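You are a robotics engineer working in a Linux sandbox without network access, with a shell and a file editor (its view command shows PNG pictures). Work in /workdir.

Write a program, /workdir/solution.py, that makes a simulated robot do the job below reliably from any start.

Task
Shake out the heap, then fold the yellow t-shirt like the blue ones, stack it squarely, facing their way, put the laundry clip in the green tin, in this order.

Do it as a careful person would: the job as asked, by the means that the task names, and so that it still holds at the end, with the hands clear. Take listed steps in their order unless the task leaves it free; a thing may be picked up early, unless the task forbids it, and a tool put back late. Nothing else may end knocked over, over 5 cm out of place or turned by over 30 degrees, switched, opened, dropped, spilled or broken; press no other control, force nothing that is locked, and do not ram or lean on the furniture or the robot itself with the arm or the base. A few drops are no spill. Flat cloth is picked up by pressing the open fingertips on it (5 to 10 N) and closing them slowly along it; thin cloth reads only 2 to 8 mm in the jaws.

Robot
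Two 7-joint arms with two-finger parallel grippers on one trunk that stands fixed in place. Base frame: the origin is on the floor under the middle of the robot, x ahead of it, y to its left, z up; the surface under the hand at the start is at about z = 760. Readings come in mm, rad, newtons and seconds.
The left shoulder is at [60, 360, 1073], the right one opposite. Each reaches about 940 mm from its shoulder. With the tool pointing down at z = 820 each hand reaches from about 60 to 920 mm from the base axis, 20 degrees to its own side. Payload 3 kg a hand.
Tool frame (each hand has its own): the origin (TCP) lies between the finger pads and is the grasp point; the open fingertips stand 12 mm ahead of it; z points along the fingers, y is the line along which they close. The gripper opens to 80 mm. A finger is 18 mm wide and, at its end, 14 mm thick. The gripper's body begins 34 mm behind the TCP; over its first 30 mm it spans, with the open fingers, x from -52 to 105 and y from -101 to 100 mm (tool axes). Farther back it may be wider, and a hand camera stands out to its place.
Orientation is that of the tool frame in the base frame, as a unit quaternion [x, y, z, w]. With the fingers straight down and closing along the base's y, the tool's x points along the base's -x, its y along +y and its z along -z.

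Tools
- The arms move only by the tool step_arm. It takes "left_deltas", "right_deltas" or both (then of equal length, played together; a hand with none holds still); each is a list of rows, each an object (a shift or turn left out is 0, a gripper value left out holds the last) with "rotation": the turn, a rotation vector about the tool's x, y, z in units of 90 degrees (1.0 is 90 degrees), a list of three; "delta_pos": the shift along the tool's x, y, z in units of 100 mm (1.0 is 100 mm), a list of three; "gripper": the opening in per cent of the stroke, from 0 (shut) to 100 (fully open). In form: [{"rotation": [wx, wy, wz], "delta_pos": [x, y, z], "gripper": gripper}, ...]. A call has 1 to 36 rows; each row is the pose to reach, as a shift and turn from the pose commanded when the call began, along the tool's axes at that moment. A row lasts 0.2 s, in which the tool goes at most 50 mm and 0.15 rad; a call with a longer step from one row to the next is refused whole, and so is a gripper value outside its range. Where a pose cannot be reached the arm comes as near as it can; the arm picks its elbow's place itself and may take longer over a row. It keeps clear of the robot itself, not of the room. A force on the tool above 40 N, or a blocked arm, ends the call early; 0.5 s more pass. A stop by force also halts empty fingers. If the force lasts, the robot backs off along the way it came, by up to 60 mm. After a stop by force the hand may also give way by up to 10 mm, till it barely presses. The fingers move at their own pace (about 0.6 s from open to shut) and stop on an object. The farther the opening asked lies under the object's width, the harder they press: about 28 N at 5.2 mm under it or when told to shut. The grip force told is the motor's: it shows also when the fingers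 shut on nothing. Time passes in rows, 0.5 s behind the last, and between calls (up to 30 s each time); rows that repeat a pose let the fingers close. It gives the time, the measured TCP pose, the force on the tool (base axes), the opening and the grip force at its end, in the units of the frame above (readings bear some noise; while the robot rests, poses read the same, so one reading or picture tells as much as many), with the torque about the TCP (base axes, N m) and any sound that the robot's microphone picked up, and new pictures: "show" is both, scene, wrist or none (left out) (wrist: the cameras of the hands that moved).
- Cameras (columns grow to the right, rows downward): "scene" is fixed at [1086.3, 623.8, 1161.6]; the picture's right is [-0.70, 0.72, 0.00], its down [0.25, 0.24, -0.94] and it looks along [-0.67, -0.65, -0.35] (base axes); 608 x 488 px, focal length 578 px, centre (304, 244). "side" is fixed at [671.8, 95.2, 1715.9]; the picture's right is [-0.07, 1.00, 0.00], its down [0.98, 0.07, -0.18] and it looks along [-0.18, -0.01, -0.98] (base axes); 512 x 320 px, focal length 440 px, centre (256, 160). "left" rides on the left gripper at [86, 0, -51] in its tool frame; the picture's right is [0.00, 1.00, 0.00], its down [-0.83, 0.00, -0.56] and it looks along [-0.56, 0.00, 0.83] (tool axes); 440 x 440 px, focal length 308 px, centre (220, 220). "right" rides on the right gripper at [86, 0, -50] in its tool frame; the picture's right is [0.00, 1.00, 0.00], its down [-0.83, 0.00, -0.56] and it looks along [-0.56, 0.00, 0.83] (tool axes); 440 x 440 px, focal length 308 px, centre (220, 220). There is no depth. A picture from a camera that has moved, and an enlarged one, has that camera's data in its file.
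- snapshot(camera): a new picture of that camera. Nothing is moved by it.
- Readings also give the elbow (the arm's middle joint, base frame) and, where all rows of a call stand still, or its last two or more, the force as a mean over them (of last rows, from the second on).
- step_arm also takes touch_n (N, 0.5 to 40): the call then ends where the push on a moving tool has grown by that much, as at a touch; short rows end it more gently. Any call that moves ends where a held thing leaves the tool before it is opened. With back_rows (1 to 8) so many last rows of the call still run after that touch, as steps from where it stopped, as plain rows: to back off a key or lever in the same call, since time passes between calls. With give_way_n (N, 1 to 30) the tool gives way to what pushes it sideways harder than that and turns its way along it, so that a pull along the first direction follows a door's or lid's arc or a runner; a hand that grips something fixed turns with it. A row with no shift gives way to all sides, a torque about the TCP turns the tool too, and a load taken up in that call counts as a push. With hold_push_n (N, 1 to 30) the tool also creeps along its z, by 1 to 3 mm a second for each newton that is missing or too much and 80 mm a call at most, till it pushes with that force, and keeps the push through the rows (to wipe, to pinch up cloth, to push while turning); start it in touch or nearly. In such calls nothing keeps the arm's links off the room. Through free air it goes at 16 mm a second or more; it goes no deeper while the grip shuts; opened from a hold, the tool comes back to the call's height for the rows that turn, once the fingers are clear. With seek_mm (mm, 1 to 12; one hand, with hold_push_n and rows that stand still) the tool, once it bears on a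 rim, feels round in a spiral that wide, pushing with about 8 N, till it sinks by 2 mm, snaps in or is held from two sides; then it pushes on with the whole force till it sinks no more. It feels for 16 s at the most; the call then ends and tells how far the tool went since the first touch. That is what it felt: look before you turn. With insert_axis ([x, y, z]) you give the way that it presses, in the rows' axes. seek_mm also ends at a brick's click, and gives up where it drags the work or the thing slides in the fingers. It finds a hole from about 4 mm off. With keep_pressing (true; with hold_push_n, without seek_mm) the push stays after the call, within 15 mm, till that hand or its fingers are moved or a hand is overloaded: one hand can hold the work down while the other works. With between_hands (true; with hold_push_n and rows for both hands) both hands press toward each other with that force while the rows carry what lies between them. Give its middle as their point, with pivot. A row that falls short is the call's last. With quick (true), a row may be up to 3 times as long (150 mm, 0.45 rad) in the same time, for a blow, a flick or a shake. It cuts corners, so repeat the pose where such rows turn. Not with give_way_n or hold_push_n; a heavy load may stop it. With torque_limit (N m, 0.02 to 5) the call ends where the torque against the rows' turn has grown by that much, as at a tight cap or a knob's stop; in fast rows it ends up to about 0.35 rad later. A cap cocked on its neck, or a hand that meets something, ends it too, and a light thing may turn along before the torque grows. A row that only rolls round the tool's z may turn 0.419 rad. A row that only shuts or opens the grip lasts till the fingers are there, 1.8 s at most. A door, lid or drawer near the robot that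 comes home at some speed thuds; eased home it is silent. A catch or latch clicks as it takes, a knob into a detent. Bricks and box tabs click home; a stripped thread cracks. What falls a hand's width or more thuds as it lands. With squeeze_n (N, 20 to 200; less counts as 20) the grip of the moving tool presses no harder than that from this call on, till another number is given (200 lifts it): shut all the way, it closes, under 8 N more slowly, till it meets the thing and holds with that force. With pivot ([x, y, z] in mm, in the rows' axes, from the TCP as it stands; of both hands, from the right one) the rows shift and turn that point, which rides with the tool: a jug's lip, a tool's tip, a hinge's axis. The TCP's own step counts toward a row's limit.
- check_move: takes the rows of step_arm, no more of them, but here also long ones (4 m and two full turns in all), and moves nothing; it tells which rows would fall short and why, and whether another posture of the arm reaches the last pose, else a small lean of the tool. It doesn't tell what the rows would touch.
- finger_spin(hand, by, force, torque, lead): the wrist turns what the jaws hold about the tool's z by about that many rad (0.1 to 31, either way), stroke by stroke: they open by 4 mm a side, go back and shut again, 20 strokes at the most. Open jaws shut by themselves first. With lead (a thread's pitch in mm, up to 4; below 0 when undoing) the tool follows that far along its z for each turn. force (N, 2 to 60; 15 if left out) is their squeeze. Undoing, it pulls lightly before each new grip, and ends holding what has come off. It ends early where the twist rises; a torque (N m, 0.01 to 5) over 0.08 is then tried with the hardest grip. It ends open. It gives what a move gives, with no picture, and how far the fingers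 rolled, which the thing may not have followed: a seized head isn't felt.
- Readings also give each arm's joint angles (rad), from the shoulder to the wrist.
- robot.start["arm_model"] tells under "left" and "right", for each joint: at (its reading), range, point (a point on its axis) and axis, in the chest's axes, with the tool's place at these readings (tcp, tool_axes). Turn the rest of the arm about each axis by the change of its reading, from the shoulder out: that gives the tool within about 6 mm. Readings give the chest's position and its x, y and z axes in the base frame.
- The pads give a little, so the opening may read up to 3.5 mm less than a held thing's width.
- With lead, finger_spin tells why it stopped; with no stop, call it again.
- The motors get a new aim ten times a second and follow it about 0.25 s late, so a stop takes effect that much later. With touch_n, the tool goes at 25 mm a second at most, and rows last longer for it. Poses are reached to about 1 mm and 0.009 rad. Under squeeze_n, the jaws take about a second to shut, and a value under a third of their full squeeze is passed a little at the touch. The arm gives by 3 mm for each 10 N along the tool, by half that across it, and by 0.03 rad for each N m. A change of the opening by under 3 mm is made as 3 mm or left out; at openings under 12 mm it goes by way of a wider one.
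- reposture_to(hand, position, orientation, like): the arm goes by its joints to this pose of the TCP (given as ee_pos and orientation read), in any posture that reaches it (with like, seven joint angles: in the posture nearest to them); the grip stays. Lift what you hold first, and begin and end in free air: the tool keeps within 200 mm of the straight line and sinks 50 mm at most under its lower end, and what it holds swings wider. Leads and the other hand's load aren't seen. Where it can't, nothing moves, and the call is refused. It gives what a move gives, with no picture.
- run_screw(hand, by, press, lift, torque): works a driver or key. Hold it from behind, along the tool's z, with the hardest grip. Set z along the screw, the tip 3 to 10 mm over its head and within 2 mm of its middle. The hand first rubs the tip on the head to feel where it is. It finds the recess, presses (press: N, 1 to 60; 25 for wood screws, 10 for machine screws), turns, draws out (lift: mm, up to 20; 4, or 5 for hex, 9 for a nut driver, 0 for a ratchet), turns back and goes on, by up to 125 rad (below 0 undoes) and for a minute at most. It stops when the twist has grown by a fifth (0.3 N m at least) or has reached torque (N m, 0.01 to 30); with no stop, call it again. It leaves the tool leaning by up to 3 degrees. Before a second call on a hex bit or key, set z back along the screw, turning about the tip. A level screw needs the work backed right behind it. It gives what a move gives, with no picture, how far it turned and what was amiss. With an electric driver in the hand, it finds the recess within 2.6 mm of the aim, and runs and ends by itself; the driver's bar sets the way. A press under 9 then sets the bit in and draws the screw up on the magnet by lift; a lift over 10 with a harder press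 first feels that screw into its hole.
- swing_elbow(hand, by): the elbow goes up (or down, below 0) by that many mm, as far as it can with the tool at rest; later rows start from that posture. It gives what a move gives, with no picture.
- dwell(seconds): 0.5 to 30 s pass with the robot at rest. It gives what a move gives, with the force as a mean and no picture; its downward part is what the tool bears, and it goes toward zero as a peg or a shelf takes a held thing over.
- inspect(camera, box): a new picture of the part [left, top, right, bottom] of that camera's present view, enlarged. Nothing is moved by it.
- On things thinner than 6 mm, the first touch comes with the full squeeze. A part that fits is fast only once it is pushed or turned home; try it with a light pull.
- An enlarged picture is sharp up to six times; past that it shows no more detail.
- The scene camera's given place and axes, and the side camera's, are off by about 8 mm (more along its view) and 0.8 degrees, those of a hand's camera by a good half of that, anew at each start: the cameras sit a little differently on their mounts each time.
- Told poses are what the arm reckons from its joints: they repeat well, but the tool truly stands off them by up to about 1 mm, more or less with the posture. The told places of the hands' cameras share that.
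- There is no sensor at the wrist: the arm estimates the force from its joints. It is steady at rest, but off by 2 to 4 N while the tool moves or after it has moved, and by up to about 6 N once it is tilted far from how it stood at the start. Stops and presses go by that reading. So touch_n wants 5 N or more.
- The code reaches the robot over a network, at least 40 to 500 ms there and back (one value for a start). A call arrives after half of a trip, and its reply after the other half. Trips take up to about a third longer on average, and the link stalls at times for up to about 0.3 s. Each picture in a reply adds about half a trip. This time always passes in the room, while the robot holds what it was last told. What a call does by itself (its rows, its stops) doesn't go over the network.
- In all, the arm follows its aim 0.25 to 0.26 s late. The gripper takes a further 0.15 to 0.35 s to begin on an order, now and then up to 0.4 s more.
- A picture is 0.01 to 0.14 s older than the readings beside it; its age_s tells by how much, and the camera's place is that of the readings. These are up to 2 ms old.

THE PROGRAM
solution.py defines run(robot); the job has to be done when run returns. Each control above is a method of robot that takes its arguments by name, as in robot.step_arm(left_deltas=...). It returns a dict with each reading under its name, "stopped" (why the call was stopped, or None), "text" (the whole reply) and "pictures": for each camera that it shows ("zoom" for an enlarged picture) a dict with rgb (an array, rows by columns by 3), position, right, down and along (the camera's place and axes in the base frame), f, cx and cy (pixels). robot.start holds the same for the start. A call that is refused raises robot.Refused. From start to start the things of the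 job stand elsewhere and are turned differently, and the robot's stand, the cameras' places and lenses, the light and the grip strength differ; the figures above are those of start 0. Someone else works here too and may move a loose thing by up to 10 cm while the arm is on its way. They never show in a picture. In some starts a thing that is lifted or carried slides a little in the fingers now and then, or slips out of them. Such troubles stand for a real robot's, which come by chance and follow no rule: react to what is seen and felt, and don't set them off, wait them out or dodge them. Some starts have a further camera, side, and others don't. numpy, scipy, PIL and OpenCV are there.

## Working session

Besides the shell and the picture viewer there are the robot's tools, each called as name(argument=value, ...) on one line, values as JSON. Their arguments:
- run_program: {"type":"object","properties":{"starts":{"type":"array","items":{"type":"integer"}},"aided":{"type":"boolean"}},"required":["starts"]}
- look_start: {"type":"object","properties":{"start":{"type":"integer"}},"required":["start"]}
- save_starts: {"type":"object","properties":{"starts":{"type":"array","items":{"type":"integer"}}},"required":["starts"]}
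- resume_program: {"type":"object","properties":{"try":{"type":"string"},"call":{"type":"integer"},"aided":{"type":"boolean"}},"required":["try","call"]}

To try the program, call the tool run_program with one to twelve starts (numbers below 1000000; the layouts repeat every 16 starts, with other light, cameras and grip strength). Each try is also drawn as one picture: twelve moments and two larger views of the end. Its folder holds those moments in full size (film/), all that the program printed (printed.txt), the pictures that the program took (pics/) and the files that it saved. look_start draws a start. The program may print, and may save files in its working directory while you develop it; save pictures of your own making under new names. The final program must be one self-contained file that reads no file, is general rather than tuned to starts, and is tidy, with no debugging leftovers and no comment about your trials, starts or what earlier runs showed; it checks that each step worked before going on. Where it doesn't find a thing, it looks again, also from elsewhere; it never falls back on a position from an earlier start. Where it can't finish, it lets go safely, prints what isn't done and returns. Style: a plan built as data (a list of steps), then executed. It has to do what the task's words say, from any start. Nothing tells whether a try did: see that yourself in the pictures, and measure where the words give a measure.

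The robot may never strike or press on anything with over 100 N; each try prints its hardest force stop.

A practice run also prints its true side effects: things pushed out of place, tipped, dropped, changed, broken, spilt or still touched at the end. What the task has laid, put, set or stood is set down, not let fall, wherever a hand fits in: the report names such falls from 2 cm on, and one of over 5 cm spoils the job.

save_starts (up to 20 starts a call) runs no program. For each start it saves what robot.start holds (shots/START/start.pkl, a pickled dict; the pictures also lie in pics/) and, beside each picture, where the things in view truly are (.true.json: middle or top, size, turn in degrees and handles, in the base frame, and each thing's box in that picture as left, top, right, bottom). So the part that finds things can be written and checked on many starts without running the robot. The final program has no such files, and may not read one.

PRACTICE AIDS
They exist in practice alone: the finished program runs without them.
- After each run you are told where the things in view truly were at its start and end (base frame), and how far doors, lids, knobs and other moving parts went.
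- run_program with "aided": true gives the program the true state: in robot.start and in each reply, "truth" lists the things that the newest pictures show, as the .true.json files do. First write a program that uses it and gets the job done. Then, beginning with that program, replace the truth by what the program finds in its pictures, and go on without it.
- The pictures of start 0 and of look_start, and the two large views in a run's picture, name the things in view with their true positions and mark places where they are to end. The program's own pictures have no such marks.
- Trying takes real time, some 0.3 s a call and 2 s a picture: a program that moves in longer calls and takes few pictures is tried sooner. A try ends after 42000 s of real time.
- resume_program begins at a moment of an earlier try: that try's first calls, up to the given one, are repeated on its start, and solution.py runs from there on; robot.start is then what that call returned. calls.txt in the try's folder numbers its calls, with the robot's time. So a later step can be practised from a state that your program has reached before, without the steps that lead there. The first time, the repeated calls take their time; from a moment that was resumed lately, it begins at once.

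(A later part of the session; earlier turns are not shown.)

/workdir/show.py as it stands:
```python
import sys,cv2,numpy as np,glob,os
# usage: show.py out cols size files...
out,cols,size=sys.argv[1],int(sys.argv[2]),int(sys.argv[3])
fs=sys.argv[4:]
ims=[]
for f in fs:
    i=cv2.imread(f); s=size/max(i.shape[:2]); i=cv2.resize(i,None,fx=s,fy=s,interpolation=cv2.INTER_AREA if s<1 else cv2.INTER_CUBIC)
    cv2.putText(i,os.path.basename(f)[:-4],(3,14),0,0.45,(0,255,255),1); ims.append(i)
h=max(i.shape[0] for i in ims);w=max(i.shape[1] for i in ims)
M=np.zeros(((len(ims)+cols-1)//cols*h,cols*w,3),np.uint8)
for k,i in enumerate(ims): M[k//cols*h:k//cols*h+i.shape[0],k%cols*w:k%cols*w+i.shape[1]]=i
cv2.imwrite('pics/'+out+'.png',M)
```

run_program(starts=[0,1,2,3,4,5,6,7,8,9,10,11], aided=true)

```text
start 0: the program ran to its end; ended at 126 s after 42 calls; force stops 0; side effects: none; picture: runs/006_start0/film.png
truly, at the start (base frame, mm): yellow t-shirt middle [707.0, -97.0, 793.0], its own corners (two of the hem, then the upper outer ends) [[645.0, -97.0, 762.0], [700.0, -90.0, 761.0], [739.0, -191.0, 761.0], [664.0, -25.0, 761.0]], the middle of its top edge [796.0, -117.0, 762.0], 19% lying open; laundry clip middle [623.0, 158.0, 768.0], turned 70.0 degrees; tee tin top [616.0, 305.0, 764.0], turned -84.0 degrees; green tin middle [616.0, 305.0, 775.0], turned -84.0 degrees
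truly, at the end (base frame, mm): yellow t-shirt middle [782.0, -197.0, 770.0], its own corners (two of the hem, then the upper outer ends) [[648.0, -268.0, 770.0], [686.0, -292.0, 761.0], [597.0, -231.0, 769.0], [857.0, -43.0, 776.0]], the middle of its top edge [781.0, -50.0, 762.0], 46% lying open; laundry clip middle [676.0, 157.0, 768.0], turned 129.0 degrees; tee tin top [616.0, 305.0, 764.0], turned -84.0 degrees; green tin middle [616.0, 305.0, 775.0], turned -84.0 degrees; shallow wicker basket middle [748.0, -484.0, 790.0], turned -152.0 degrees; folded blue t-shirt middle [866.0, 181.0, 795.0], turned -75.0 degrees; folded blue t-shirt middle [880.0, 182.0, 774.0], turned -78.0 degrees; flat wooden tray middle [874.0, 179.0, 764.0], turned -76.0 degrees
truly, parts that move: nutcracker lever turns from -7 (shut) to 100 (open) degrees: 100 at the start, 100 to 100 on the way, 100 at the end

start 1: the program ran to its end; ended at 160 s after 69 calls; force stops 0; side effects: none; picture: runs/006_start1/film.png
truly, at the start (base frame, mm): yellow t-shirt middle [707.0, 103.0, 793.0], its own corners (two of the hem, then the upper outer ends) [[645.0, 103.0, 762.0], [700.0, 110.0, 761.0], [739.0, 9.0, 761.0], [664.0, 175.0, 761.0]], the middle of its top edge [796.0, 83.0, 762.0], 19% lying open; laundry clip middle [634.0, 349.0, 768.0], turned 124.0 degrees; tee tin top [623.0, 522.0, 764.0], turned -101.0 degrees; shallow wicker basket middle [684.0, -263.0, 790.0], turned -92.0 degrees; green tin middle [623.0, 522.0, 775.0], turned -101.0 degrees; cup of rice middle [940.0, -30.0, 786.0], turned 0.0 degrees; walnut middle [898.0, -159.0, 783.0], turned -150.0 degrees; walnut middle [898.0, -201.0, 783.0], turned -30.0 degrees; nut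 bowl middle [910.0, -180.0, 781.0], turned 0.0 degrees; folded blue t-shirt middle [823.0, 384.0, 795.0], turned -87.0 degrees; walnut middle [934.0, -180.0, 783.0], turned 90.0 degrees
truly, at the end (base frame, mm): yellow t-shirt middle [708.0, 126.0, 783.0], its own corners (two of the hem, then the upper outer ends) [[749.0, 66.0, 761.0], [719.0, 21.0, 773.0], [723.0, -34.0, 761.0], [680.0, 217.0, 763.0]], the middle of its top edge [754.0, 89.0, 770.0], 29% lying open; laundry clip middle [633.0, 350.0, 768.0], turned 124.0 degrees; tee tin top [623.0, 522.0, 764.0], turned -101.0 degrees; cup of rice middle [940.0, -30.0, 786.0], turned 0.0 degrees; walnut middle [898.0, -159.0, 783.0], turned -150.0 degrees; shallow wicker basket middle [684.0, -263.0, 790.0], turned -92.0 degrees; nut bowl middle [910.0, -180.0, 781.0], turned 0.0 degrees; walnut middle [898.0, -201.0, 783.0], turned -30.0 degrees; walnut middle [934.0, -180.0, 783.0], turned 90.0 degrees; green tin middle [623.0, 522.0, 775.0], turned -101.0 degrees; folded blue t-shirt middle [823.0, 384.0, 795.0], turned -87.0 degrees; folded blue t-shirt middle [836.0, 378.0, 774.0], turned -89.0 degrees; flat wooden tray middle [830.0, 381.0, 764.0], turned -88.0 degrees; cream jug middle [1100.0, -120.0, 832.0], turned -160.0 degrees
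truly, parts that move: nutcracker lever turns from -7 (shut) to 100 (open) degrees: 100 at the start, 100 to 100 on the way, 100 at the end

start 2: the program ran to its end; ended at 123 s after 47 calls; force stops 0; side effects: none; picture: runs/006_start2/film.png
truly, at the start (base frame, mm): yellow t-shirt middle [703.0, 97.0, 793.0], its own corners (two of the hem, then the upper outer ends) [[765.0, 97.0, 762.0], [710.0, 90.0, 761.0], [671.0, 191.0, 761.0], [746.0, 25.0, 761.0]], the middle of its top edge [614.0, 117.0, 762.0], 20% lying open; laundry clip middle [600.0, 375.0, 768.0], turned 159.0 degrees; tee tin top [632.0, 501.0, 764.0], turned -82.0 degrees; green tin middle [632.0, 501.0, 775.0], turned -82.0 degrees
truly, at the end (base frame, mm): yellow t-shirt middle [675.0, 113.0, 778.0], its own corners (two of the hem, then the upper outer ends) [[752.0, 116.0, 782.0], [700.0, -76.0, 761.0], [732.0, 255.0, 767.0], [656.0, 1.0, 761.0]], the middle of its top edge [660.0, 192.0, 761.0], 28% lying open; laundry clip middle [600.0, 375.0, 768.0], turned 159.0 degrees; tee tin top [632.0, 501.0, 764.0], turned -82.0 degrees; cup of rice middle [940.0, -30.0, 786.0], turned 0.0 degrees; walnut middle [898.0, -159.0, 783.0], turned -150.0 degrees; nut bowl middle [910.0, -180.0, 781.0], turned 0.0 degrees; shallow wicker basket middle [689.0, -286.0, 790.0], turned -87.0 degrees; walnut middle [898.0, -201.0, 783.0], turned -30.0 degrees; walnut middle [934.0, -180.0, 783.0], turned 90.0 degrees; green tin middle [632.0, 501.0, 775.0], turned -82.0 degrees; folded blue t-shirt middle [861.0, 383.0, 795.0], turned -95.0 degrees; folded blue t-shirt middle [871.0, 369.0, 774.0], turned -98.0 degrees; flat wooden tray middle [868.0, 379.0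, 764.0], turned -96.0 degrees; cream jug middle [1100.0, -120.0, 832.0], turned -160.0 degrees

start 3: the program ran to its end; ended at 139 s after 56 calls; force stops 0; side effects: none; picture: runs/006_start3/film.png
truly, at the start (base frame, mm): yellow t-shirt middle [703.0, 97.0, 793.0], its own corners (two of the hem, then the upper outer ends) [[765.0, 97.0, 762.0], [710.0, 90.0, 761.0], [671.0, 191.0, 761.0], [746.0, 25.0, 761.0]], the middle of its top edge [614.0, 117.0, 762.0], 20% lying open; laundry clip middle [633.0, 417.0, 768.0], turned -175.0 degrees; tee tin top [644.0, 549.0, 764.0], turned -97.0 degrees; green tin middle [644.0, 549.0, 775.0], turned -97.0 degrees
truly, at the end (base frame, mm): yellow t-shirt middle [723.0, 98.0, 765.0], its own corners (two of the hem, then the upper outer ends) [[536.0, 170.0, 703.0], [525.0, -56.0, 752.0], [808.0, -76.0, 768.0], [737.0, 215.0, 761.0]], the middle of its top edge [874.0, 158.0, 792.0], 64% lying open; laundry clip middle [633.0, 417.0, 768.0], turned -175.0 degrees; tee tin top [644.0, 549.0, 764.0], turned -97.0 degrees; green tin middle [644.0, 549.0, 775.0], turned -97.0 degrees; shallow wicker basket middle [684.0, -270.0, 790.0], turned -92.0 degrees; folded blue t-shirt middle [882.0, 371.0, 795.0], turned -92.0 degrees; folded blue t-shirt middle [892.0, 360.0, 774.0], turned -95.0 degrees; walnut middle [898.0, -201.0, 783.0], turned -30.0 degrees; flat wooden tray middle [888.0, 367.0, 764.0], turned -94.0 degrees
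truly, parts that move: nutcracker lever turns from -7 (shut) to 100 (open) degrees: 100 at the start, 100 to 100 on the way, 100 at the end

start 4: the program ran to its end; ended at 170 s after 64 calls; force stops 0; side effects: none; picture: runs/006_start4/film.png
truly, at the start (base frame, mm): yellow t-shirt middle [703.0, 147.0, 793.0], its own corners (two of the hem, then the upper outer ends) [[765.0, 147.0, 762.0], [710.0, 140.0, 761.0], [671.0, 241.0, 761.0], [746.0, 75.0, 761.0]], the middle of its top edge [614.0, 167.0, 762.0], 20% lying open; laundry clip middle [599.0, 377.0, 768.0], turned 18.0 degrees; tee tin top [625.0, 527.0, 764.0], turned -99.0 degrees; green tin middle [625.0, 527.0, 775.0], turned -99.0 degrees; shallow wicker basket middle [681.0, -227.0, 790.0], turned -90.0 degrees
truly, at the end (base frame, mm): yellow t-shirt middle [833.0, 436.0, 824.0], its own corners (two of the hem, then the upper outer ends) [[859.0, 477.0, 807.0], [868.0, 413.0, 807.0], [940.0, 368.0, 800.0], [935.0, 476.0, 807.0]], the middle of its top edge [920.0, 421.0, 813.0], 25% lying open; laundry clip middle [599.0, 377.0, 768.0], turned 18.0 degrees; tee tin top [625.0, 527.0, 764.0], turned -99.0 degrees; shallow wicker basket middle [681.0, -227.0, 790.0], turned -90.0 degrees; folded blue t-shirt middle [822.0, 439.0, 795.0], turned -88.0 degrees; folded blue t-shirt middle [833.0, 431.0, 774.0], turned -91.0 degrees; flat wooden tray middle [829.0, 436.0, 764.0], turned -90.0 degrees; green tin middle [625.0, 527.0, 775.0], turned -99.0 degrees; walnut middle [898.0, -151.0, 783.0], turned -30.0 degrees; walnut middle [898.0, -109.0, 783.0], turned -150.0 degrees; nut bowl middle [910.0, -130.0, 781.0], turned 0.0 degrees; walnut middle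 [934.0, -130.0, 783.0], turned 90.0 degrees
truly, parts that move: nutcracker lever turns from -7 (shut) to 100 (open) degrees: 100 at the start, 100 to 100 on the way, 100 at the end

start 5: the program ran to its end; ended at 176 s after 71 calls; force stops 0; side effects: child tee is still touched; picture: runs/006_start5/film.png
truly, at the start (base frame, mm): yellow t-shirt middle [707.0, 103.0, 793.0], its own corners (two of the hem, then the upper outer ends) [[645.0, 103.0, 762.0], [700.0, 110.0, 761.0], [739.0, 9.0, 761.0], [664.0, 175.0, 761.0]], the middle of its top edge [796.0, 83.0, 762.0], 19% lying open; laundry clip middle [636.0, 346.0, 768.0], turned 55.0 degrees; tee tin top [630.0, 549.0, 764.0], turned -109.0 degrees; green tin middle [630.0, 549.0, 775.0], turned -109.0 degrees; shallow wicker basket middle [684.0, -293.0, 790.0], turned -91.0 degrees; cup of rice middle [940.0, -30.0, 786.0], turned 0.0 degrees; walnut middle [898.0, -159.0, 783.0], turned -150.0 degrees; walnut middle [898.0, -201.0, 783.0], turned -30.0 degrees
truly, at the end (base frame, mm): yellow t-shirt middle [702.0, 96.0, 790.0], its own corners (two of the hem, then the upper outer ends) [[676.0, 9.0, 761.0], [742.0, -52.0, 762.0], [655.0, 9.0, 766.0], [750.0, 125.0, 761.0]], the middle of its top edge [745.0, 106.0, 791.0], 20% lying open; laundry clip middle [636.0, 347.0, 768.0], turned 54.0 degrees; tee tin top [630.0, 549.0, 764.0], turned -109.0 degrees; folded blue t-shirt middle [840.0, 379.0, 795.0], turned -91.0 degrees; folded blue t-shirt middle [850.0, 369.0, 774.0], turned -94.0 degrees; flat wooden tray middle [846.0, 375.0, 764.0], turned -92.0 degrees; cup of rice middle [940.0, -30.0, 786.0], turned 0.0 degrees; shallow wicker basket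 middle [684.0, -293.0, 790.0], turned -91.0 degrees; walnut middle [898.0, -159.0, 783.0], turned -150.0 degrees; nut bowl middle [910.0, -180.0, 781.0], turned 0.0 degrees; walnut middle [898.0, -201.0, 783.0], turned -30.0 degrees; walnut middle [934.0, -180.0, 783.0], turned 90.0 degrees; green tin middle [630.0, 549.0, 775.0], turned -109.0 degrees

start 6: the program ran to its end; ended at 126 s after 43 calls; force stops 0; side effects: none; picture: runs/006_start6/film.png
truly, at the start (base frame, mm): yellow t-shirt middle [707.0, -97.0, 793.0], its own corners (two of the hem, then the upper outer ends) [[645.0, -97.0, 762.0], [700.0, -90.0, 761.0], [739.0, -191.0, 761.0], [664.0, -25.0, 761.0]], the middle of its top edge [796.0, -117.0, 762.0], 19% lying open; laundry clip middle [628.0, 133.0, 768.0], turned 81.0 degrees; tee tin top [626.0, 349.0, 764.0], turned -83.0 degrees; green tin middle [626.0, 349.0, 775.0], turned -83.0 degrees; cup of rice middle [940.0, -230.0, 786.0], turned 0.0 degrees; walnut middle [898.0, -359.0, 783.0], turned -150.0 degrees; shallow wicker basket middle [691.0, -488.0, 790.0], turned -90.0 degrees; folded blue t-shirt middle [840.0, 168.0, 795.0], turned -98.0 degrees; walnut middle [898.0, -401.0, 783.0], turned -30.0 degrees; nut bowl middle [910.0, -380.0, 781.0], turned 0.0 degrees; folded blue t-shirt middle [849.0, 153.0, 774.0], turned -101.0 degrees; walnut middle [934.0, -380.0, 783.0], turned 90.0 degrees; flat wooden tray middle [846.0, 164.0, 764.0], turned -99.0 degrees
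truly, at the end (base frame, mm): yellow t-shirt middle [683.0, -120.0, 782.0], its own corners (two of the hem, then the upper outer ends) [[701.0, -196.0, 762.0], [679.0, -251.0, 762.0], [634.0, -7.0, 766.0], [743.0, -76.0, 761.0]], the middle of its top edge [736.0, -31.0, 763.0], 26% lying open; laundry clip middle [628.0, 133.0, 768.0], turned 81.0 degrees; tee tin top [626.0, 349.0, 764.0], turned -83.0 degrees; cup of rice middle [940.0, -230.0, 786.0], turned 0.0 degrees; walnut middle [898.0, -359.0, 783.0], turned -150.0 degrees; shallow wicker basket middle [691.0, -488.0, 790.0], turned -90.0 degrees; nut bowl middle [910.0, -380.0, 781.0], turned 0.0 degrees; walnut middle [898.0, -401.0, 783.0], turned -30.0 degrees; walnut middle [934.0, -380.0, 783.0], turned 90.0 degrees; green tin middle [626.0, 349.0, 775.0], turned -83.0 degrees; folded blue t-shirt middle [840.0, 168.0, 795.0], turned -98.0 degrees; folded blue t-shirt middle [849.0, 153.0, 774.0], turned -101.0 degrees; flat wooden tray middle [846.0, 164.0, 764.0], turned -99.0 degrees; cream jug middle [1100.0, -320.0, 832.0], turned -160.0 degrees; nutcracker middle [985.0, -550.0, 799.0], turned -90.0 degrees
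truly, parts that move: nutcracker lever turns from -7 (shut) to 100 (open) degrees: 100 at the start, 100 to 100 on the way, 100 at the end

start 7: the program ran to its end; ended at 141 s after 49 calls; force stops 0; side effects: none; picture: runs/006_start7/film.png
truly, at the start (base frame, mm): yellow t-shirt middle [703.0, 97.0, 793.0], its own corners (two of the hem, then the upper outer ends) [[765.0, 97.0, 762.0], [710.0, 90.0, 761.0], [671.0, 191.0, 761.0], [746.0, 25.0, 761.0]], the middle of its top edge [614.0, 117.0, 762.0], 20% lying open; laundry clip middle [608.0, 394.0, 768.0], turned -72.0 degrees; tee tin top [640.0, 515.0, 764.0], turned -86.0 degrees; green tin middle [640.0, 515.0, 775.0], turned -86.0 degrees
truly, at the end (base frame, mm): yellow t-shirt middle [733.0, 78.0, 765.0], its own corners (two of the hem, then the upper outer ends) [[533.0, 208.0, 719.0], [542.0, -83.0, 762.0], [788.0, -99.0, 779.0], [713.0, 173.0, 773.0]], the middle of its top edge [937.0, 105.0, 766.0], 71% lying open; laundry clip middle [608.0, 394.0, 768.0], turned -72.0 degrees; tee tin top [640.0, 515.0, 764.0], turned -86.0 degrees; green tin middle [640.0, 515.0, 775.0], turned -86.0 degrees; shallow wicker basket middle [688.0, -285.0, 790.0], turned -86.0 degrees; folded blue t-shirt middle [851.0, 383.0, 795.0], turned -100.0 degrees; folded blue t-shirt middle [859.0, 369.0, 774.0], turned -103.0 degrees; flat wooden tray middle [857.0, 379.0, 764.0], turned -101.0 degrees; walnut middle [898.0, -201.0, 783.0], turned -30.0 degrees

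start 8: the program ran to its end; ended at 181 s after 62 calls; force stops 2, the hardest at 59 N; side effects: none; picture: runs/006_start8/film.png
truly, at the start (base frame, mm): yellow t-shirt middle [703.0, -3.0, 793.0], its own corners (two of the hem, then the upper outer ends) [[765.0, -3.0, 762.0], [710.0, -10.0, 761.0], [671.0, 91.0, 761.0], [746.0, -75.0, 761.0]], the middle of its top edge [614.0, 17.0, 762.0], 20% lying open; laundry clip middle [635.0, 252.0, 768.0], turned -72.0 degrees; tee tin top [620.0, 398.0, 764.0], turned -93.0 degrees; green tin middle [620.0, 398.0, 775.0], turned -93.0 degrees; shallow wicker basket middle [686.0, -345.0, 790.0], turned -91.0 degrees; folded blue t-shirt middle [836.0, 279.0, 795.0], turned -92.0 degrees
truly, at the end (base frame, mm): yellow t-shirt middle [769.0, -10.0, 773.0], its own corners (two of the hem, then the upper outer ends) [[833.0, -215.0, 762.0], [681.0, -207.0, 762.0], [565.0, 108.0, 761.0], [814.0, 103.0, 801.0]], the middle of its top edge [804.0, 153.0, 766.0], 57% lying open; laundry clip middle [635.0, 252.0, 768.0], turned -72.0 degrees; tee tin top [620.0, 398.0, 764.0], turned -93.0 degrees; green tin middle [620.0, 398.0, 775.0], turned -93.0 degrees; shallow wicker basket middle [687.0, -348.0, 790.0], turned -92.0 degrees; folded blue t-shirt middle [836.0, 279.0, 795.0], turned -92.0 degrees; folded blue t-shirt middle [846.0, 268.0, 774.0], turned -95.0 degrees; flat wooden tray middle [843.0, 275.0, 764.0], turned -93.0 degrees; walnut middle [898.0, -301.0, 783.0], turned -30.0 degrees; walnut middle [898.0, -259.0, 783.0], turned -150.0 degrees

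start 9: the program ran to its end; ended at 203 s after 64 calls; force stops 0; side effects: none; picture: runs/006_start9/film.png
truly, at the start (base frame, mm): yellow t-shirt middle [703.0, -103.0, 793.0], its own corners (two of the hem, then the upper outer ends) [[765.0, -103.0, 762.0], [710.0, -110.0, 761.0], [671.0, -9.0, 761.0], [746.0, -175.0, 761.0]], the middle of its top edge [614.0, -83.0, 762.0], 20% lying open; laundry clip middle [600.0, 187.0, 768.0], turned -81.0 degrees; tee tin top [621.0, 321.0, 764.0], turned -96.0 degrees; green tin middle [621.0, 321.0, 775.0], turned -96.0 degrees; cup of rice middle [940.0, -230.0, 786.0], turned 0.0 degrees; walnut middle [898.0, -359.0, 783.0], turned -150.0 degrees; shallow wicker basket middle [694.0, -465.0, 790.0], turned -87.0 degrees; nut bowl middle [910.0, -380.0, 781.0], turned 0.0 degrees; walnut middle [898.0, -401.0, 783.0], turned -30.0 degrees; walnut middle [934.0, -380.0, 783.0], turned 90.0 degrees
truly, at the end (base frame, mm): yellow t-shirt middle [857.0, 232.0, 819.0], its own corners (two of the hem, then the upper outer ends) [[879.0, 299.0, 807.0], [830.0, 183.0, 807.0], [938.0, 198.0, 806.0], [980.0, 294.0, 761.0]], the middle of its top edge [950.0, 226.0, 780.0], 32% lying open; laundry clip middle [600.0, 187.0, 768.0], turned -81.0 degrees; tee tin top [621.0, 321.0, 764.0], turned -96.0 degrees; shallow wicker basket middle [694.0, -465.0, 790.0], turned -87.0 degrees; folded blue t-shirt middle [826.0, 220.0, 795.0], turned -92.0 degrees; folded blue t-shirt middle [836.0, 209.0, 774.0], turned -95.0 degrees; flat wooden tray middle [833.0, 216.0, 764.0], turned -94.0 degrees; green tin middle [621.0, 321.0, 775.0], turned -96.0 degrees; cup of rice middle [941.0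, -230.0, 786.0], turned 0.0 degrees

start 10: the program ran to its end; ended at 203 s after 73 calls; force stops 0; side effects: none; picture: runs/006_start10/film.png
truly, at the start (base frame, mm): yellow t-shirt middle [707.0, 103.0, 793.0], its own corners (two of the hem, then the upper outer ends) [[645.0, 103.0, 762.0], [700.0, 110.0, 761.0], [739.0, 9.0, 761.0], [664.0, 175.0, 761.0]], the middle of its top edge [796.0, 83.0, 762.0], 19% lying open; laundry clip middle [642.0, 338.0, 768.0], turned -153.0 degrees; tee tin top [630.0, 487.0, 764.0], turned -84.0 degrees; green tin middle [630.0, 487.0, 775.0], turned -84.0 degrees
truly, at the end (base frame, mm): yellow t-shirt middle [685.0, 70.0, 763.0], its own corners (two of the hem, then the upper outer ends) [[521.0, 90.0, 666.0], [541.0, -53.0, 716.0], [779.0, -92.0, 770.0], [700.0, 246.0, 761.0]], the middle of its top edge [803.0, 44.0, 775.0], 53% lying open; laundry clip middle [642.0, 338.0, 768.0], turned -153.0 degrees; tee tin top [630.0, 487.0, 764.0], turned -84.0 degrees; green tin middle [630.0, 487.0, 775.0], turned -84.0 degrees; shallow wicker basket middle [695.0, -247.0, 790.0], turned -87.0 degrees; folded blue t-shirt middle [878.0, 379.0, 795.0], turned -89.0 degrees; folded blue t-shirt middle [889.0, 371.0, 774.0], turned -91.0 degrees; walnut middle [898.0, -201.0, 783.0], turned -30.0 degrees; flat wooden tray middle [885.0, 376.0, 764.0], turned -90.0 degrees; walnut middle [898.0, -159.0, 783.0], turned -150.0 degrees; nut bowl middle [910.0, -180.0, 781.0], turned 0.0 degrees
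truly, parts that move: nutcracker lever turns from -7 (shut) to 100 (open) degrees: 100 at the start, 100 to 100 on the way, 100 at the end

start 11: the program ran to its end; ended at 187 s after 75 calls; force stops 1, the hardest at 98 N; side effects: none; picture: runs/006_start11/film.png
truly, at the start (base frame, mm): yellow t-shirt middle [703.0, -3.0, 793.0], its own corners (two of the hem, then the upper outer ends) [[765.0, -3.0, 762.0], [710.0, -10.0, 761.0], [671.0, 91.0, 761.0], [746.0, -75.0, 761.0]], the middle of its top edge [614.0, 17.0, 762.0], 20% lying open; laundry clip middle [649.0, 250.0, 768.0], turned -60.0 degrees; tee tin top [636.0, 411.0, 764.0], turned -86.0 degrees; green tin middle [636.0, 411.0, 775.0], turned -86.0 degrees; shallow wicker basket middle [700.0, -382.0, 790.0], turned -90.0 degrees
truly, at the end (base frame, mm): yellow t-shirt middle [686.0, -11.0, 765.0], its own corners (two of the hem, then the upper outer ends) [[548.0, -192.0, 761.0], [777.0, -213.0, 764.0], [886.0, 105.0, 784.0], [521.0, 69.0, 678.0]], the middle of its top edge [693.0, 90.0, 762.0], 69% lying open; laundry clip middle [649.0, 250.0, 768.0], turned -60.0 degrees; tee tin top [636.0, 411.0, 764.0], turned -86.0 degrees; green tin middle [636.0, 411.0, 775.0], turned -86.0 degrees; shallow wicker basket middle [702.0, -383.0, 790.0], turned -90.0 degrees; folded blue t-shirt middle [834.0, 318.0, 795.0], turned -84.0 degrees; folded blue t-shirt middle [848.0, 315.0, 774.0], turned -87.0 degrees; flat wooden tray middle [841.0, 316.0, 764.0], turned -86.0 degrees; walnut middle [898.0, -301.0, 783.0], turned -30.0 degrees
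truly, parts that move: nutcracker lever turns from -7 (shut) to 100 (open) degrees: 100 at the start, 100 to 100 on the way, 100 at the end
```

```bash
cd /workdir/runs; for s in 0 1 2 3 4 5 6 7 8 9 10 11; do echo "== $s: $(grep -a '^var' 006_start$s/log.txt) $(grep -a -E 'LOST|FAIL|span|faceup' 006_start$s/log.txt | sed -E 's/ +t=([0-9]+)\..*/@\1/; s/(span [0-9]+)\..*/\1/' | tr '\n' '|') $(grep -a -o 'real=[0-9]*' 006_start$s/log.txt | tail -1)"; done
```

```text
== 0: var 1 LOST right is empty|lifted FAIL@39|LOST right is empty|pinched FAIL@56|span 467|span 360|faceup True collar left|LOST not flat| real=3852
== 1: var 1 span 361|span 354|faceup True collar left|LOST not flat|over FAIL@97|LOST blocked|span 155|over FAIL@151|LOST blocked| real=6745
== 2: var 1 span 465|over FAIL@55|LOST blocked|span 217|over FAIL@113|LOST blocked| FAIL@116| real=4955
== 3: var 0 span 433|over FAIL@54|LOST blocked|span 417|span 286|faceup True collar left|LOST left is empty| real=5397
== 4: var 0 span 434|span 304|faceup False collar left|faceup True collar left| real=5730
== 5: var 1 span 377|span 399|over FAIL@68|LOST blocked| FAIL@69|over FAIL@106|LOST blocked|span 394|span 233|hang FAIL@163|LOST blocked| FAIL@164| FAIL@170| FAIL@171| real=6839
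== 6: var 1 span 423|span 294|faceup True collar right|LOST not flat|span 368|hang FAIL@116|LOST blocked| real=4734
== 7: var 1 span 434|over FAIL@55|LOST blocked|span 440|span 293|faceup True collar left|over FAIL@137|LOST blocked| real=5285
== 8: var 1 span 425|span 352|faceup False collar left|pinched FAIL@81|faceup False collar left|LOST not flat|span 476|span 311|faceup False collar left|over FAIL@177|LOST blocked| real=5552
== 9: var 1 span 353|span 431|span 320|faceup False collar right|faceup True collar right| real=6521
== 10: var 0 span 399|span 298|faceup True collar left|LOST right is empty|span 451|span 258|faceup False collar left|faceup True collar left|LOST not flat| real=6802
== 11: var 0 span 436|span 324|faceup False collar left|hang FAIL@81|LOST blocked|span 472|span 350|faceup False collar left|faceup True collar left|over FAIL@183|LOST blocked| real=6460
```

```bash
cd /workdir/runs; cut -c1-230 006_start4/log.txt; ls 006_start4/pics | grep png | tr '\n' ' '
```

```text
var 0
survey    t=2.6 real=12 L [659, 548, 1121] 79.9 [0, 0, 0] R [639, -183, 1120] 79.9 [2, -1, -1] 
      own [[765, 147, 762], [710, 140, 761], [671, 241, 761], [746, 75, 761]] neck [614, 167, 762] open 0.2 top 884.0
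survey    t=5.2 real=23 L [660, 397, 1120] 79.9 [0, 2, 1] R [640, -73, 1120] 79.9 [0, -1, 0] 
      own [[765, 147, 762], [710, 140, 761], [671, 241, 761], [746, 75, 761]] neck [614, 167, 762] open 0.2 top 884.0
survey    t=7.6 real=35 L [760, 447, 1100] 79.9 [0, 0, 0] R [680, 27, 1100] 79.9 [2, -1, -2] 
      own [[765, 147, 762], [710, 140, 761], [671, 241, 761], [746, 75, 761]] neck [614, 167, 762] open 0.2 top 884.0
gap -94.0 338.0 ['yellow t-shirt', 'laundry clip', 'tee tin', 'shallow wicker basket', 'green tin', 'folded blue t-shirt', 'low', 'flat wooden tray', 'walnut', 'nut bowl', 'cup of rice']
look      t=10.1 real=46 L [602, 522, 1080] 79.9 [-1, 2, 0] R [611, -9, 1080] 79.9 [-1, 0, -1] 
      own [[765, 147, 762], [710, 140, 761], [671, 241, 761], [746, 75, 761]] neck [614, 167, 762] open 0.2 top 884.0
look      t=12.9 real=60 L [722, 250, 1079] 79.9 [-1, 0, 0] R [600, -276, 1080] 79.9 [0, 1, -2] 
      own [[765, 147, 762], [710, 140, 761], [671, 241, 761], [746, 75, 761]] neck [614, 167, 762] open 0.2 top 884.0
grasp_tip left [664. 251.] (np.float64(74.13910524340093), array([650., 217.]), np.float64(-40.0), 0)
over      t=14.7 real=82 L [652, 214, 830] 40.0 [0, 1, 0] R [600, -275, 1080] 79.9 [1, 1, 0] 
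      own [[765, 147, 762], [710, 140, 761], [671, 241, 761], [746, 75, 761]] neck [614, 167, 762] open 0.2 top 884.0
above     t=16.6 real=201 L [649, 217, 783] 40.0 [1, 0, 0] R [600, -276, 1080] 79.9 [1, 0, -1] 
      own [[765, 147, 762], [710, 140, 761], [672, 242, 761], [746, 75, 761]] neck [612, 167, 761] open 0.2 top 864.0
pinched   t=20.1 real=456 L [650, 216, 777] 4.1 [-3, 1, 8] R [600, -276, 1080] 79.9 [1, 1, 0] 
      own [[765, 147, 762], [710, 141, 761], [665, 232, 761], [746, 75, 761]] neck [616, 179, 761] open 0.19 top 860.0
lifted    t=22.4 real=621 L [652, 64, 1296] 4.0 [0, 1, -1] R [600, -275, 1080] 79.9 [3, 1, -2] 
      own [[708, 9, 860], [647, 81, 1002], [670, 69, 1263], [587, 61, 852]] neck [701, 36, 1059] open 0.11 top 1295.0
shaken    t=24.6 real=723 L [652, 63, 1296] 4.0 [1, 2, -1] R [600, -275, 1080] 79.9 [1, 0, 0] 
      own [[613, 4, 850], [674, 45, 1003], [666, 68, 1258], [667, 104, 844]] neck [643, -15, 1061] open 0.09 top 1295.0
line      t=27.9 real=885 L [670, 323, 986] 4.0 [1, -1, 0] R [600, -276, 1080] 79.9 [2, 0, 1] 
      own [[634, -13, 764], [702, 158, 782], [682, 329, 948], [714, 30, 761]] neck [622, 176, 808] open 0.25 top 986.0
look      t=30.3 real=1031 L [670, 323, 986] 4.0 [-1, 1, 1] R [621, -30, 1060] 79.9 [1, 0, 1] 
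      own [[634, -13, 764], [702, 159, 782], [682, 330, 948], [714, 30, 761]] neck [622, 176, 808] open 0.25 top 986.0
grasp_tip right [624. -11.] (np.float64(64.18823416311342), array([618.,  19.]), np.float64(20.0), 0)
over      t=32.6 real=1167 L [670, 323, 986] 4.0 [-1, 1, -1] R [618, 18, 830] 36.0 [1, 1, 0] 
      own [[634, -13, 764], [702, 159, 782], [682, 330, 948], [714, 30, 761]] neck [622, 176, 808] open 0.25 top 986.0
above     t=33.9 real=1241 L [670, 323, 986] 4.0 [0, 1, -1] R [618, 18, 781] 36.0 [2, -1, 0] 
      own [[637, -15, 762], [702, 159, 782], [682, 330, 948], [714, 30, 761]] neck [622, 176, 809] open 0.25 top 985.0
pinched   t=36.8 real=1434 L [670, 323, 986] 4.0 [0, 0, -1] R [619, 20, 775] 3.2 [1, 0, 6] 
      own [[631, 0, 761], [704, 162, 781], [681, 330, 948], [715, 29, 761]] neck [628, 166, 812] open 0.25 top 986.0
span 434.1848445247961
hang      t=39.8 real=1578 L [520, 339, 1166] 4.0 [2, -1, -1] R [520, -96, 1166] 2.9 [1, 1, -2] 
      own [[526, -99, 1142], [528, 103, 1001], [524, 345, 1125], [459, 29, 851]] neck [496, 259, 936] open 0.22 top 1165.0
shaken    t=41.5 real=1659 L [520, 338, 1169] 4.0 [-1, -1, -1] R [520, -96, 1169] 2.9 [0, 3, 0] 
      own [[527, -100, 1147], [558, 104, 1007], [526, 346, 1128], [488, 29, 851]] neck [529, 267, 936] open 0.18 top 1168.0
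trail     t=44.7 real=1803 L [830, 340, 926] 4.0 [0, -1, 1] R [829, -97, 925] 2.9 [1, 3, 1] 
      own [[837, -99, 909], [876, 104, 767], [831, 348, 885], [633, 32, 769]] neck [729, 274, 762] open 0.43 top 925.0
let go    t=47.0 real=1912 L [810, 233, 855] 50.0 [0, 1, 0] R [829, -97, 924] 2.9 [1, 1, 0] 
      own [[836, -102, 903], [840, 51, 762], [844, 235, 781], [622, 24, 769]] neck [746, 244, 762] open 0.41 top 923.0
look      t=49.4 real=2015 L [601, 193, 1077] 79.9 [0, 1, -1] R [829, -97, 925] 2.9 [0, 0, 0] 
      own [[836, -102, 904], [840, 50, 762], [844, 235, 781], [622, 24, 769]] neck [746, 244, 762] open 0.41 top 924.0
grasp_tip left [624.  17.] (np.float64(61.61178575186362), array([650.,  21.]), np.float64(-120.0), 0)
over      t=51.9 real=2127 L [650, 21, 829] 35.6 [0, 0, 0] R [829, -97, 925] 2.9 [1, 0, 0] 
      own [[835, -103, 904], [840, 50, 762], [844, 235, 781], [622, 24, 769]] neck [746, 244, 762] open 0.41 top 924.0
above     t=53.0 real=2182 L [650, 22, 777] 35.6 [0, 0, -1] R [830, -97, 925] 2.9 [1, -1, 0] 
      own [[836, -102, 904], [840, 50, 762], [844, 235, 781], [621, 24, 764]] neck [746, 244, 762] open 0.41 top 924.0
pinched   t=55.4 real=2272 L [651, 22, 774] 3.2 [3, 1, 5] R [830, -97, 925] 2.9 [1, -1, 0] 
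      own [[835, -103, 904], [836, 47, 762], [845, 233, 781], [635, 15, 761]] neck [747, 244, 762] open 0.41 top 923.0
span 304.78459104629815
hang      t=59.0 real=2397 L [524, 265, 1196] 3.2 [1, 1, 0] R [523, -22, 1196] 2.9 [1, -1, -2] 
      own [[525, -26, 1176], [577, -25, 958], [545, 157, 752], [515, 252, 1184]] neck [511, 302, 954] open 0.14 top 1198.0
shaken    t=61.5 real=2473 L [524, 265, 1196] 3.2 [-1, 0, 0] R [521, -22, 1197] 2.9 [2, 1, 0] 
      own [[525, -27, 1178], [581, -33, 958], [542, 157, 751], [516, 252, 1184]] neck [506, 308, 953] open 0.13 top 1198.0
side hang t=64.5 real=2556 L [491, 223, 957] 3.2 [0, 2, 0] R [490, -57, 876] 2.9 [0, 2, -1] 
      own [[496, -61, 855], [520, -71, 639], [516, 223, 492], [483, 210, 945]] neck [440, 271, 720] open 0.13 top 959.0
laid      t=67.6 real=2668 L [860, 222, 874] 3.2 [0, 1, -2] R [804, -58, 809] 2.9 [1, 1, 0] 
      own [[811, -61, 788], [613, -84, 761], [534, 199, 659], [855, 205, 859]] neck [667, 307, 773] open 0.71 top 876.0
faceup False collar left
released  t=71.5 real=2868 L [830, 222, 904] 40.1 [2, 2, 0] R [829, -58, 884] 39.8 [2, 1, 0] 
      own [[828, -73, 781], [757, -87, 762], [578, 205, 769], [791, 185, 788]] neck [805, 318, 782] open 0.55 top 807.0
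view      t=74.1 real=2889 L [621, 122, 1127] 79.9 [0, 1, 0] R [599, -280, 1076] 79.7 [0, 0, 0] 
      own [[828, -73, 781], [757, -87, 762], [578, 205, 769], [792, 185, 788]] neck [805, 318, 782] open 0.55 top 807.0
grasp_tip left [574. 199.] (np.float64(59.6592922409336), array([600., 213.]), np.float64(-40.0), 0)
grasp_tip right [750. -83.] (np.float64(114.39987004469444), array([772., -57.]), np.float64(90.0), -8)
over      t=77.5 real=2899 L [600, 214, 826] 36.5 [-1, -1, 1] R [770, -59, 824] 35.6 [2, -1, -2] 
      own [[828, -73, 781], [757, -87, 762], [578, 205, 769], [792, 185, 788]] neck [805, 318, 782] open 0.55 top 807.0
above     t=78.8 real=2933 L [599, 214, 777] 36.5 [0, 1, 1] R [771, -58, 777] 35.6 [1, -1, 3] 
      own [[833, -74, 780], [758, -90, 761], [576, 206, 763], [791, 185, 788]] neck [805, 318, 782] open 0.55 top 802.0
pinched   t=81.2 real=3041 L [600, 213, 775] 3.6 [1, -1, 6] R [772, -59, 776] 2.2 [3, -1, 7] 
      own [[817, -77, 779], [766, -90, 764], [589, 221, 760], [787, 182, 788]] neck [794, 316, 779] open 0.52 top 800.0
hang      t=84.0 real=3165 L [521, 266, 1196] 3.4 [0, 1, -2] R [523, -21, 1196] 2.2 [1, -1, -1] 
      own [[553, -58, 910], [515, -50, 1173], [520, 280, 1176], [521, 145, 750]] neck [517, 292, 960] open 0.17 top 1197.0
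shaken    t=85.8 real=3230 L [519, 264, 1200] 3.4 [-1, 0, 0] R [520, -21, 1200] 2.2 [0, 2, 1] 
      own [[571, -51, 914], [512, -49, 1176], [519, 279, 1180], [510, 148, 742]] neck [541, 290, 963] open 0.17 top 1200.0
side hang t=88.7 real=3328 L [489, 223, 957] 3.4 [0, 0, 0] R [490, -56, 879] 2.2 [2, 0, 1] 
      own [[526, -94, 589], [483, -84, 854], [489, 238, 937], [460, 196, 488]] neck [548, 251, 729] open 0.15 top 956.0
laid      t=91.9 real=3461 L [859, 221, 875] 3.4 [-2, 2, -2] R [804, -57, 810] 2.2 [0, 0, -2] 
      own [[549, -108, 761], [796, -84, 786], [860, 236, 855], [536, 228, 656]] neck [696, 293, 762] open 0.74 top 874.0
faceup True collar left
released  t=94.4 real=3576 L [872, 221, 876] 40.3 [0, 2, -2] R [815, -57, 845] 40.1 [0, 3, -2] 
      own [[559, -110, 765], [815, -88, 778], [868, 242, 766], [533, 226, 656]] neck [694, 295, 762] open 0.79 top 793.0
flat      t=96.5 real=3627 L [620, 123, 1126] 79.9 [0, 2, 0] R [601, -279, 1077] 79.9 [2, 0, 0] 
      own [[559, -110, 765], [830, -87, 783], [868, 242, 766], [533, 226, 656]] neck [694, 295, 762] open 0.8 top 794.0
hem width 272.5692572540051 length 393.68324831011034
grasp_across left (np.float64(2.246359863489355), array([598.05725661, 249.87805421]), np.float64(-89.9271972697871), 0)
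grasp_across right (np.float64(11.253640136510645), array([598.43845071, -50.1217036 ]), np.float64(90.0728027302129), -15)
over      t=99.0 real=3635 L [597, 250, 828] 40.0 [-2, 1, 2] R [597, -48, 830] 40.0 [1, 2, 1] 
      own [[559, -110, 765], [830, -87, 783], [868, 242, 766], [533, 226, 656]] neck [694, 295, 762] open 0.8 top 794.0
above     t=100.2 real=3661 L [598, 250, 778] 40.0 [0, 2, 0] R [597, -50, 778] 40.0 [2, 0, -3] 
      own [[559, -110, 765], [831, -87, 783], [868, 242, 766], [533, 226, 657]] neck [694, 295, 762] open 0.8 top 793.0
pinched   t=106.4 real=3957 L [599, 250, 775] 4.1 [0, 2, 7] R [598, -51, 776] 3.8 [0, -1, 8] 
      own [[559, -107, 765], [825, -92, 777], [859, 260, 770], [530, 230, 674]] neck [670, 301, 762] open 0.78 top 787.0
apex      t=109.2 real=4078 L [764, 272, 941] 4.0 [-1, 1, 0] R [760, -29, 927] 3.6 [1, 0, -1] 
      own [[735, -78, 865], [821, -81, 778], [876, 267, 771], [732, 253, 786]] neck [774, 327, 860] open 0.3 top 944.0
tucked    t=112.4 real=4206 L [609, 272, 778] 4.1 [1, 1, 5] R [610, -29, 779] 3.8 [2, 0, 2] 
      own [[633, -90, 762], [820, -81, 778], [867, 274, 774], [724, 240, 761]] neck [679, 326, 768] open 0.64 top 789.0
released  t=115.7 real=4353 L [598, 272, 837] 30.1 [0, 0, -2] R [600, -29, 837] 29.7 [-1, 1, -1] 
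      own [[643, -90, 762], [820, -81, 778], [867, 274, 774], [724, 240, 761]] neck [686, 329, 765] open 0.64 top 790.0
tuck1     t=118.6 real=4364 L [620, 125, 1125] 79.7 [0, 0, 0] R [599, -278, 1075] 79.9 [2, -1, -2] 
      own [[643, -90, 762], [820, -81, 778], [867, 274, 774], [724, 240, 761]] neck [686, 329, 765] open 0.64 top 790.0
hem width 177.9494310190398 length 417.01978370336343
grasp_across left (np.float64(2.25), array([792., 284.]), np.float64(-90.0), 0)
grasp_across right (np.float64(74.41517787079229), array([792., -16.]), np.float64(-98.0), -15)
over      t=121.1 real=4371 L [792, 286, 827] 39.8 [0, 2, 1] R [791, -15, 828] 40.0 [1, -1, 1] 
      own [[643, -90, 762], [820, -81, 778], [867, 274, 774], [724, 240, 761]] neck [686, 329, 765] open 0.64 top 790.0
above     t=123.0 real=4418 L [791, 283, 776] 39.8 [0, 1, 0] R [792, -17, 777] 40.0 [1, 1, 2] 
      own [[643, -90, 762], [822, -79, 778], [867, 273, 774], [724, 239, 761]] neck [686, 329, 766] open 0.64 top 790.0
pinched   t=124.7 real=4491 L [792, 283, 774] 3.1 [-2, 0, 8] R [793, -16, 776] 3.1 [1, 1, 7] 
      own [[643, -90, 762], [801, -71, 776], [853, 279, 776], [732, 234, 761]] neck [700, 326, 772] open 0.62 top 786.0
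apex      t=127.1 real=4598 L [667, 284, 908] 3.1 [0, -1, 0] R [691, -16, 877] 3.1 [0, 0, -2] 
      own [[643, -90, 762], [720, -67, 858], [726, 252, 785], [732, 234, 761]] neck [661, 329, 801] open 0.3 top 909.0
tucked    t=130.0 real=4724 L [781, 284, 777] 3.1 [-1, 1, 2] R [781, -15, 778] 3.1 [2, 1, 4] 
      own [[643, -90, 762], [772, -72, 762], [731, 258, 772], [731, 232, 761]] neck [696, 331, 771] open 0.51 top 796.0
released  t=132.5 real=4826 L [791, 285, 838] 30.1 [1, 1, -1] R [791, -16, 836] 30.1 [0, 0, 1] 
      own [[643, -90, 762], [763, -72, 761], [722, 255, 770], [730, 232, 761]] neck [689, 332, 771] open 0.51 top 796.0
tuck2     t=135.5 real=4838 L [623, 122, 1126] 79.6 [0, 1, 0] R [602, -276, 1077] 79.7 [2, 2, -3] 
      own [[643, -90, 762], [763, -72, 761], [722, 255, 770], [730, 232, 761]] neck [689, 332, 771] open 0.51 top 796.0
hem width 121.34661099511597 length 413.3464043632169
pile      t=138.3 real=4849 L [762, 426, 1096] 79.6 [0, 1, -1] R [600, -280, 1077] 79.7 [2, 1, -2] 
      own [[643, -90, 762], [763, -72, 761], [722, 255, 770], [730, 232, 761]] neck [689, 332, 771] open 0.51 top 796.0
grasp_across left (np.float64(2.347074319545719), array([696.52110374, 110.12743973]), np.float64(1.9414863909143776), 0)
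over      t=140.5 real=4855 L [696, 106, 829] 59.6 [-1, 0, 1] R [599, -280, 1077] 79.7 [1, 0, -1] 
      own [[643, -90, 762], [763, -72, 761], [722, 255, 770], [730, 232, 761]] neck [689, 332, 771] open 0.51 top 796.0
above     t=142.4 real=4897 L [696, 110, 780] 59.6 [0, 1, -1] R [600, -279, 1077] 79.7 [2, 0, -2] 
      own [[643, -90, 762], [762, -71, 762], [723, 255, 771], [730, 232, 761]] neck [689, 331, 771] open 0.51 top 793.0
pinched   t=148.6 real=5155 L [697, 110, 775] 4.9 [-2, 2, 7] R [600, -279, 1077] 79.7 [2, 0, -2] 
      own [[645, -84, 762], [753, -67, 762], [721, 238, 769], [730, 216, 761]] neck [689, 307, 779] open 0.45 top 797.0
half up   t=150.8 real=5232 L [696, 111, 896] 4.9 [0, 2, -1] R [600, -279, 1077] 79.7 [2, 0, -3] 
      own [[637, -36, 762], [750, -16, 762], [727, 209, 769], [732, 186, 761]] neck [698, 268, 765] open 0.3 top 905.0
up        t=153.0 real=5294 L [697, 111, 1045] 4.9 [2, 2, -1] R [600, -279, 1077] 79.7 [2, 0, -2] 
      own [[658, 39, 823], [734, 58, 831], [757, 120, 809], [692, 124, 809]] neck [730, 135, 831] open 0.13 top 1053.0
watch     t=156.0 real=5368 L [697, 111, 1045] 4.9 [1, 1, -2] R [546, -221, 897] 79.7 [1, -1, 0] 
      own [[661, 32, 826], [734, 52, 833], [753, 113, 809], [690, 113, 810]] neck [728, 128, 831] open 0.13 top 1053.0
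over pile t=160.2 real=5502 L [938, 444, 1042] 4.5 [0, 0, -2] R [546, -221, 897] 79.7 [1, -1, 0] 
      own [[872, 465, 820], [894, 408, 824], [966, 391, 805], [955, 462, 806]] neck [972, 432, 830] open 0.13 top 1049.0
on pile   t=164.4 real=5641 L [722, 436, 829] 4.7 [3, 1, 2] R [546, -222, 897] 79.7 [1, -1, 0] 
      own [[859, 477, 807], [867, 412, 807], [940, 369, 804], [935, 476, 809]] neck [919, 420, 815] open 0.24 top 854.0
released  t=167.1 real=5723 L [707, 436, 890] 39.4 [2, 1, -1] R [546, -221, 897] 79.7 [1, 0, 0] 
      own [[859, 477, 807], [868, 413, 807], [940, 368, 800], [935, 476, 807]] neck [920, 421, 813] open 0.25 top 854.0
result    t=169.2 real=5730 L [762, 439, 1094] 79.6 [-1, 2, -2] R [546, -221, 897] 79.7 [2, 0, 0] 
      own [[859, 477, 807], [868, 413, 807], [940, 368, 800], [935, 476, 807]] neck [920, 421, 813] open 0.25 top 854.0
{'name': 'yellow t-shirt', 'centre': [833.0, 436.0, 824.0], 'corners': [[914.0, 550.0, 810.0], [724.0, 483.0, 819.0], [717.0, 397.0, 820.0], [927.0, 333.0, 812.0]], 'top_z': 854.0, 'own_corners': [[859.0, 477.0, 807.0], [868.0, 41
{'name': 'folded blue t-shirt', 'centre': [822.0, 439.0, 795.0], 'size': [189.0, 229.0, 21.0], 'yaw': -88.0, 'tilt': 0, 'foot_top_z': [785.0, 806.0]}
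000_left.png 000_right.png 000_scene.png 000_side.png 001_left.png 001_right.png 002_left.png 002_right.png 004_left.png 004_right.png 005_left.png 005_right.png 006_left.png 006_right.png 010_left.png 016_right.png 020_right.png 023_left.png 023_right.png 027_left.png 031_left.png 034_left.png 034_right.png 035_left.png 035_right.png 037_left.png 037_right.png 037_scene.png 039_left.png 039_right.png 043_left.png 043_right.png 046_left.png 046_right.png 047_left.png 047_right.png 049_left.png 049_right.png 049_scene.png 051_left.png 051_right.png 055_left.png 055_right.png 057_left.png 057_right.png 057_scene.png 058_left.png 058_right.png 061_left.png 061_right.png 065_left.png 065_right.png 066_left.png 066_right.png 066_scene.png 067_left.png 067_right.png 069_left.png 069_right.png 071_left.png 071_right.png 074_left.png 076_left.png 076_scene.png 077_left.png 077_scene.png 078_right.png 079_left.png 079_scene.png 080_left.png 080_scene.png 082_left.png 083_scene.png 
```

```bash
cd /workdir; p=runs/006_start4/pics; python3 show.py o 4 440 $p/051_left.png $p/057_scene.png $p/061_left.png $p/065_left.png $p/066_scene.png $p/069_left.png $p/071_left.png $p/076_scene.png $p/077_scene.png $p/078_right.png $p/082_left.png $p/083_scene.png
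```

```text
(no output)
```

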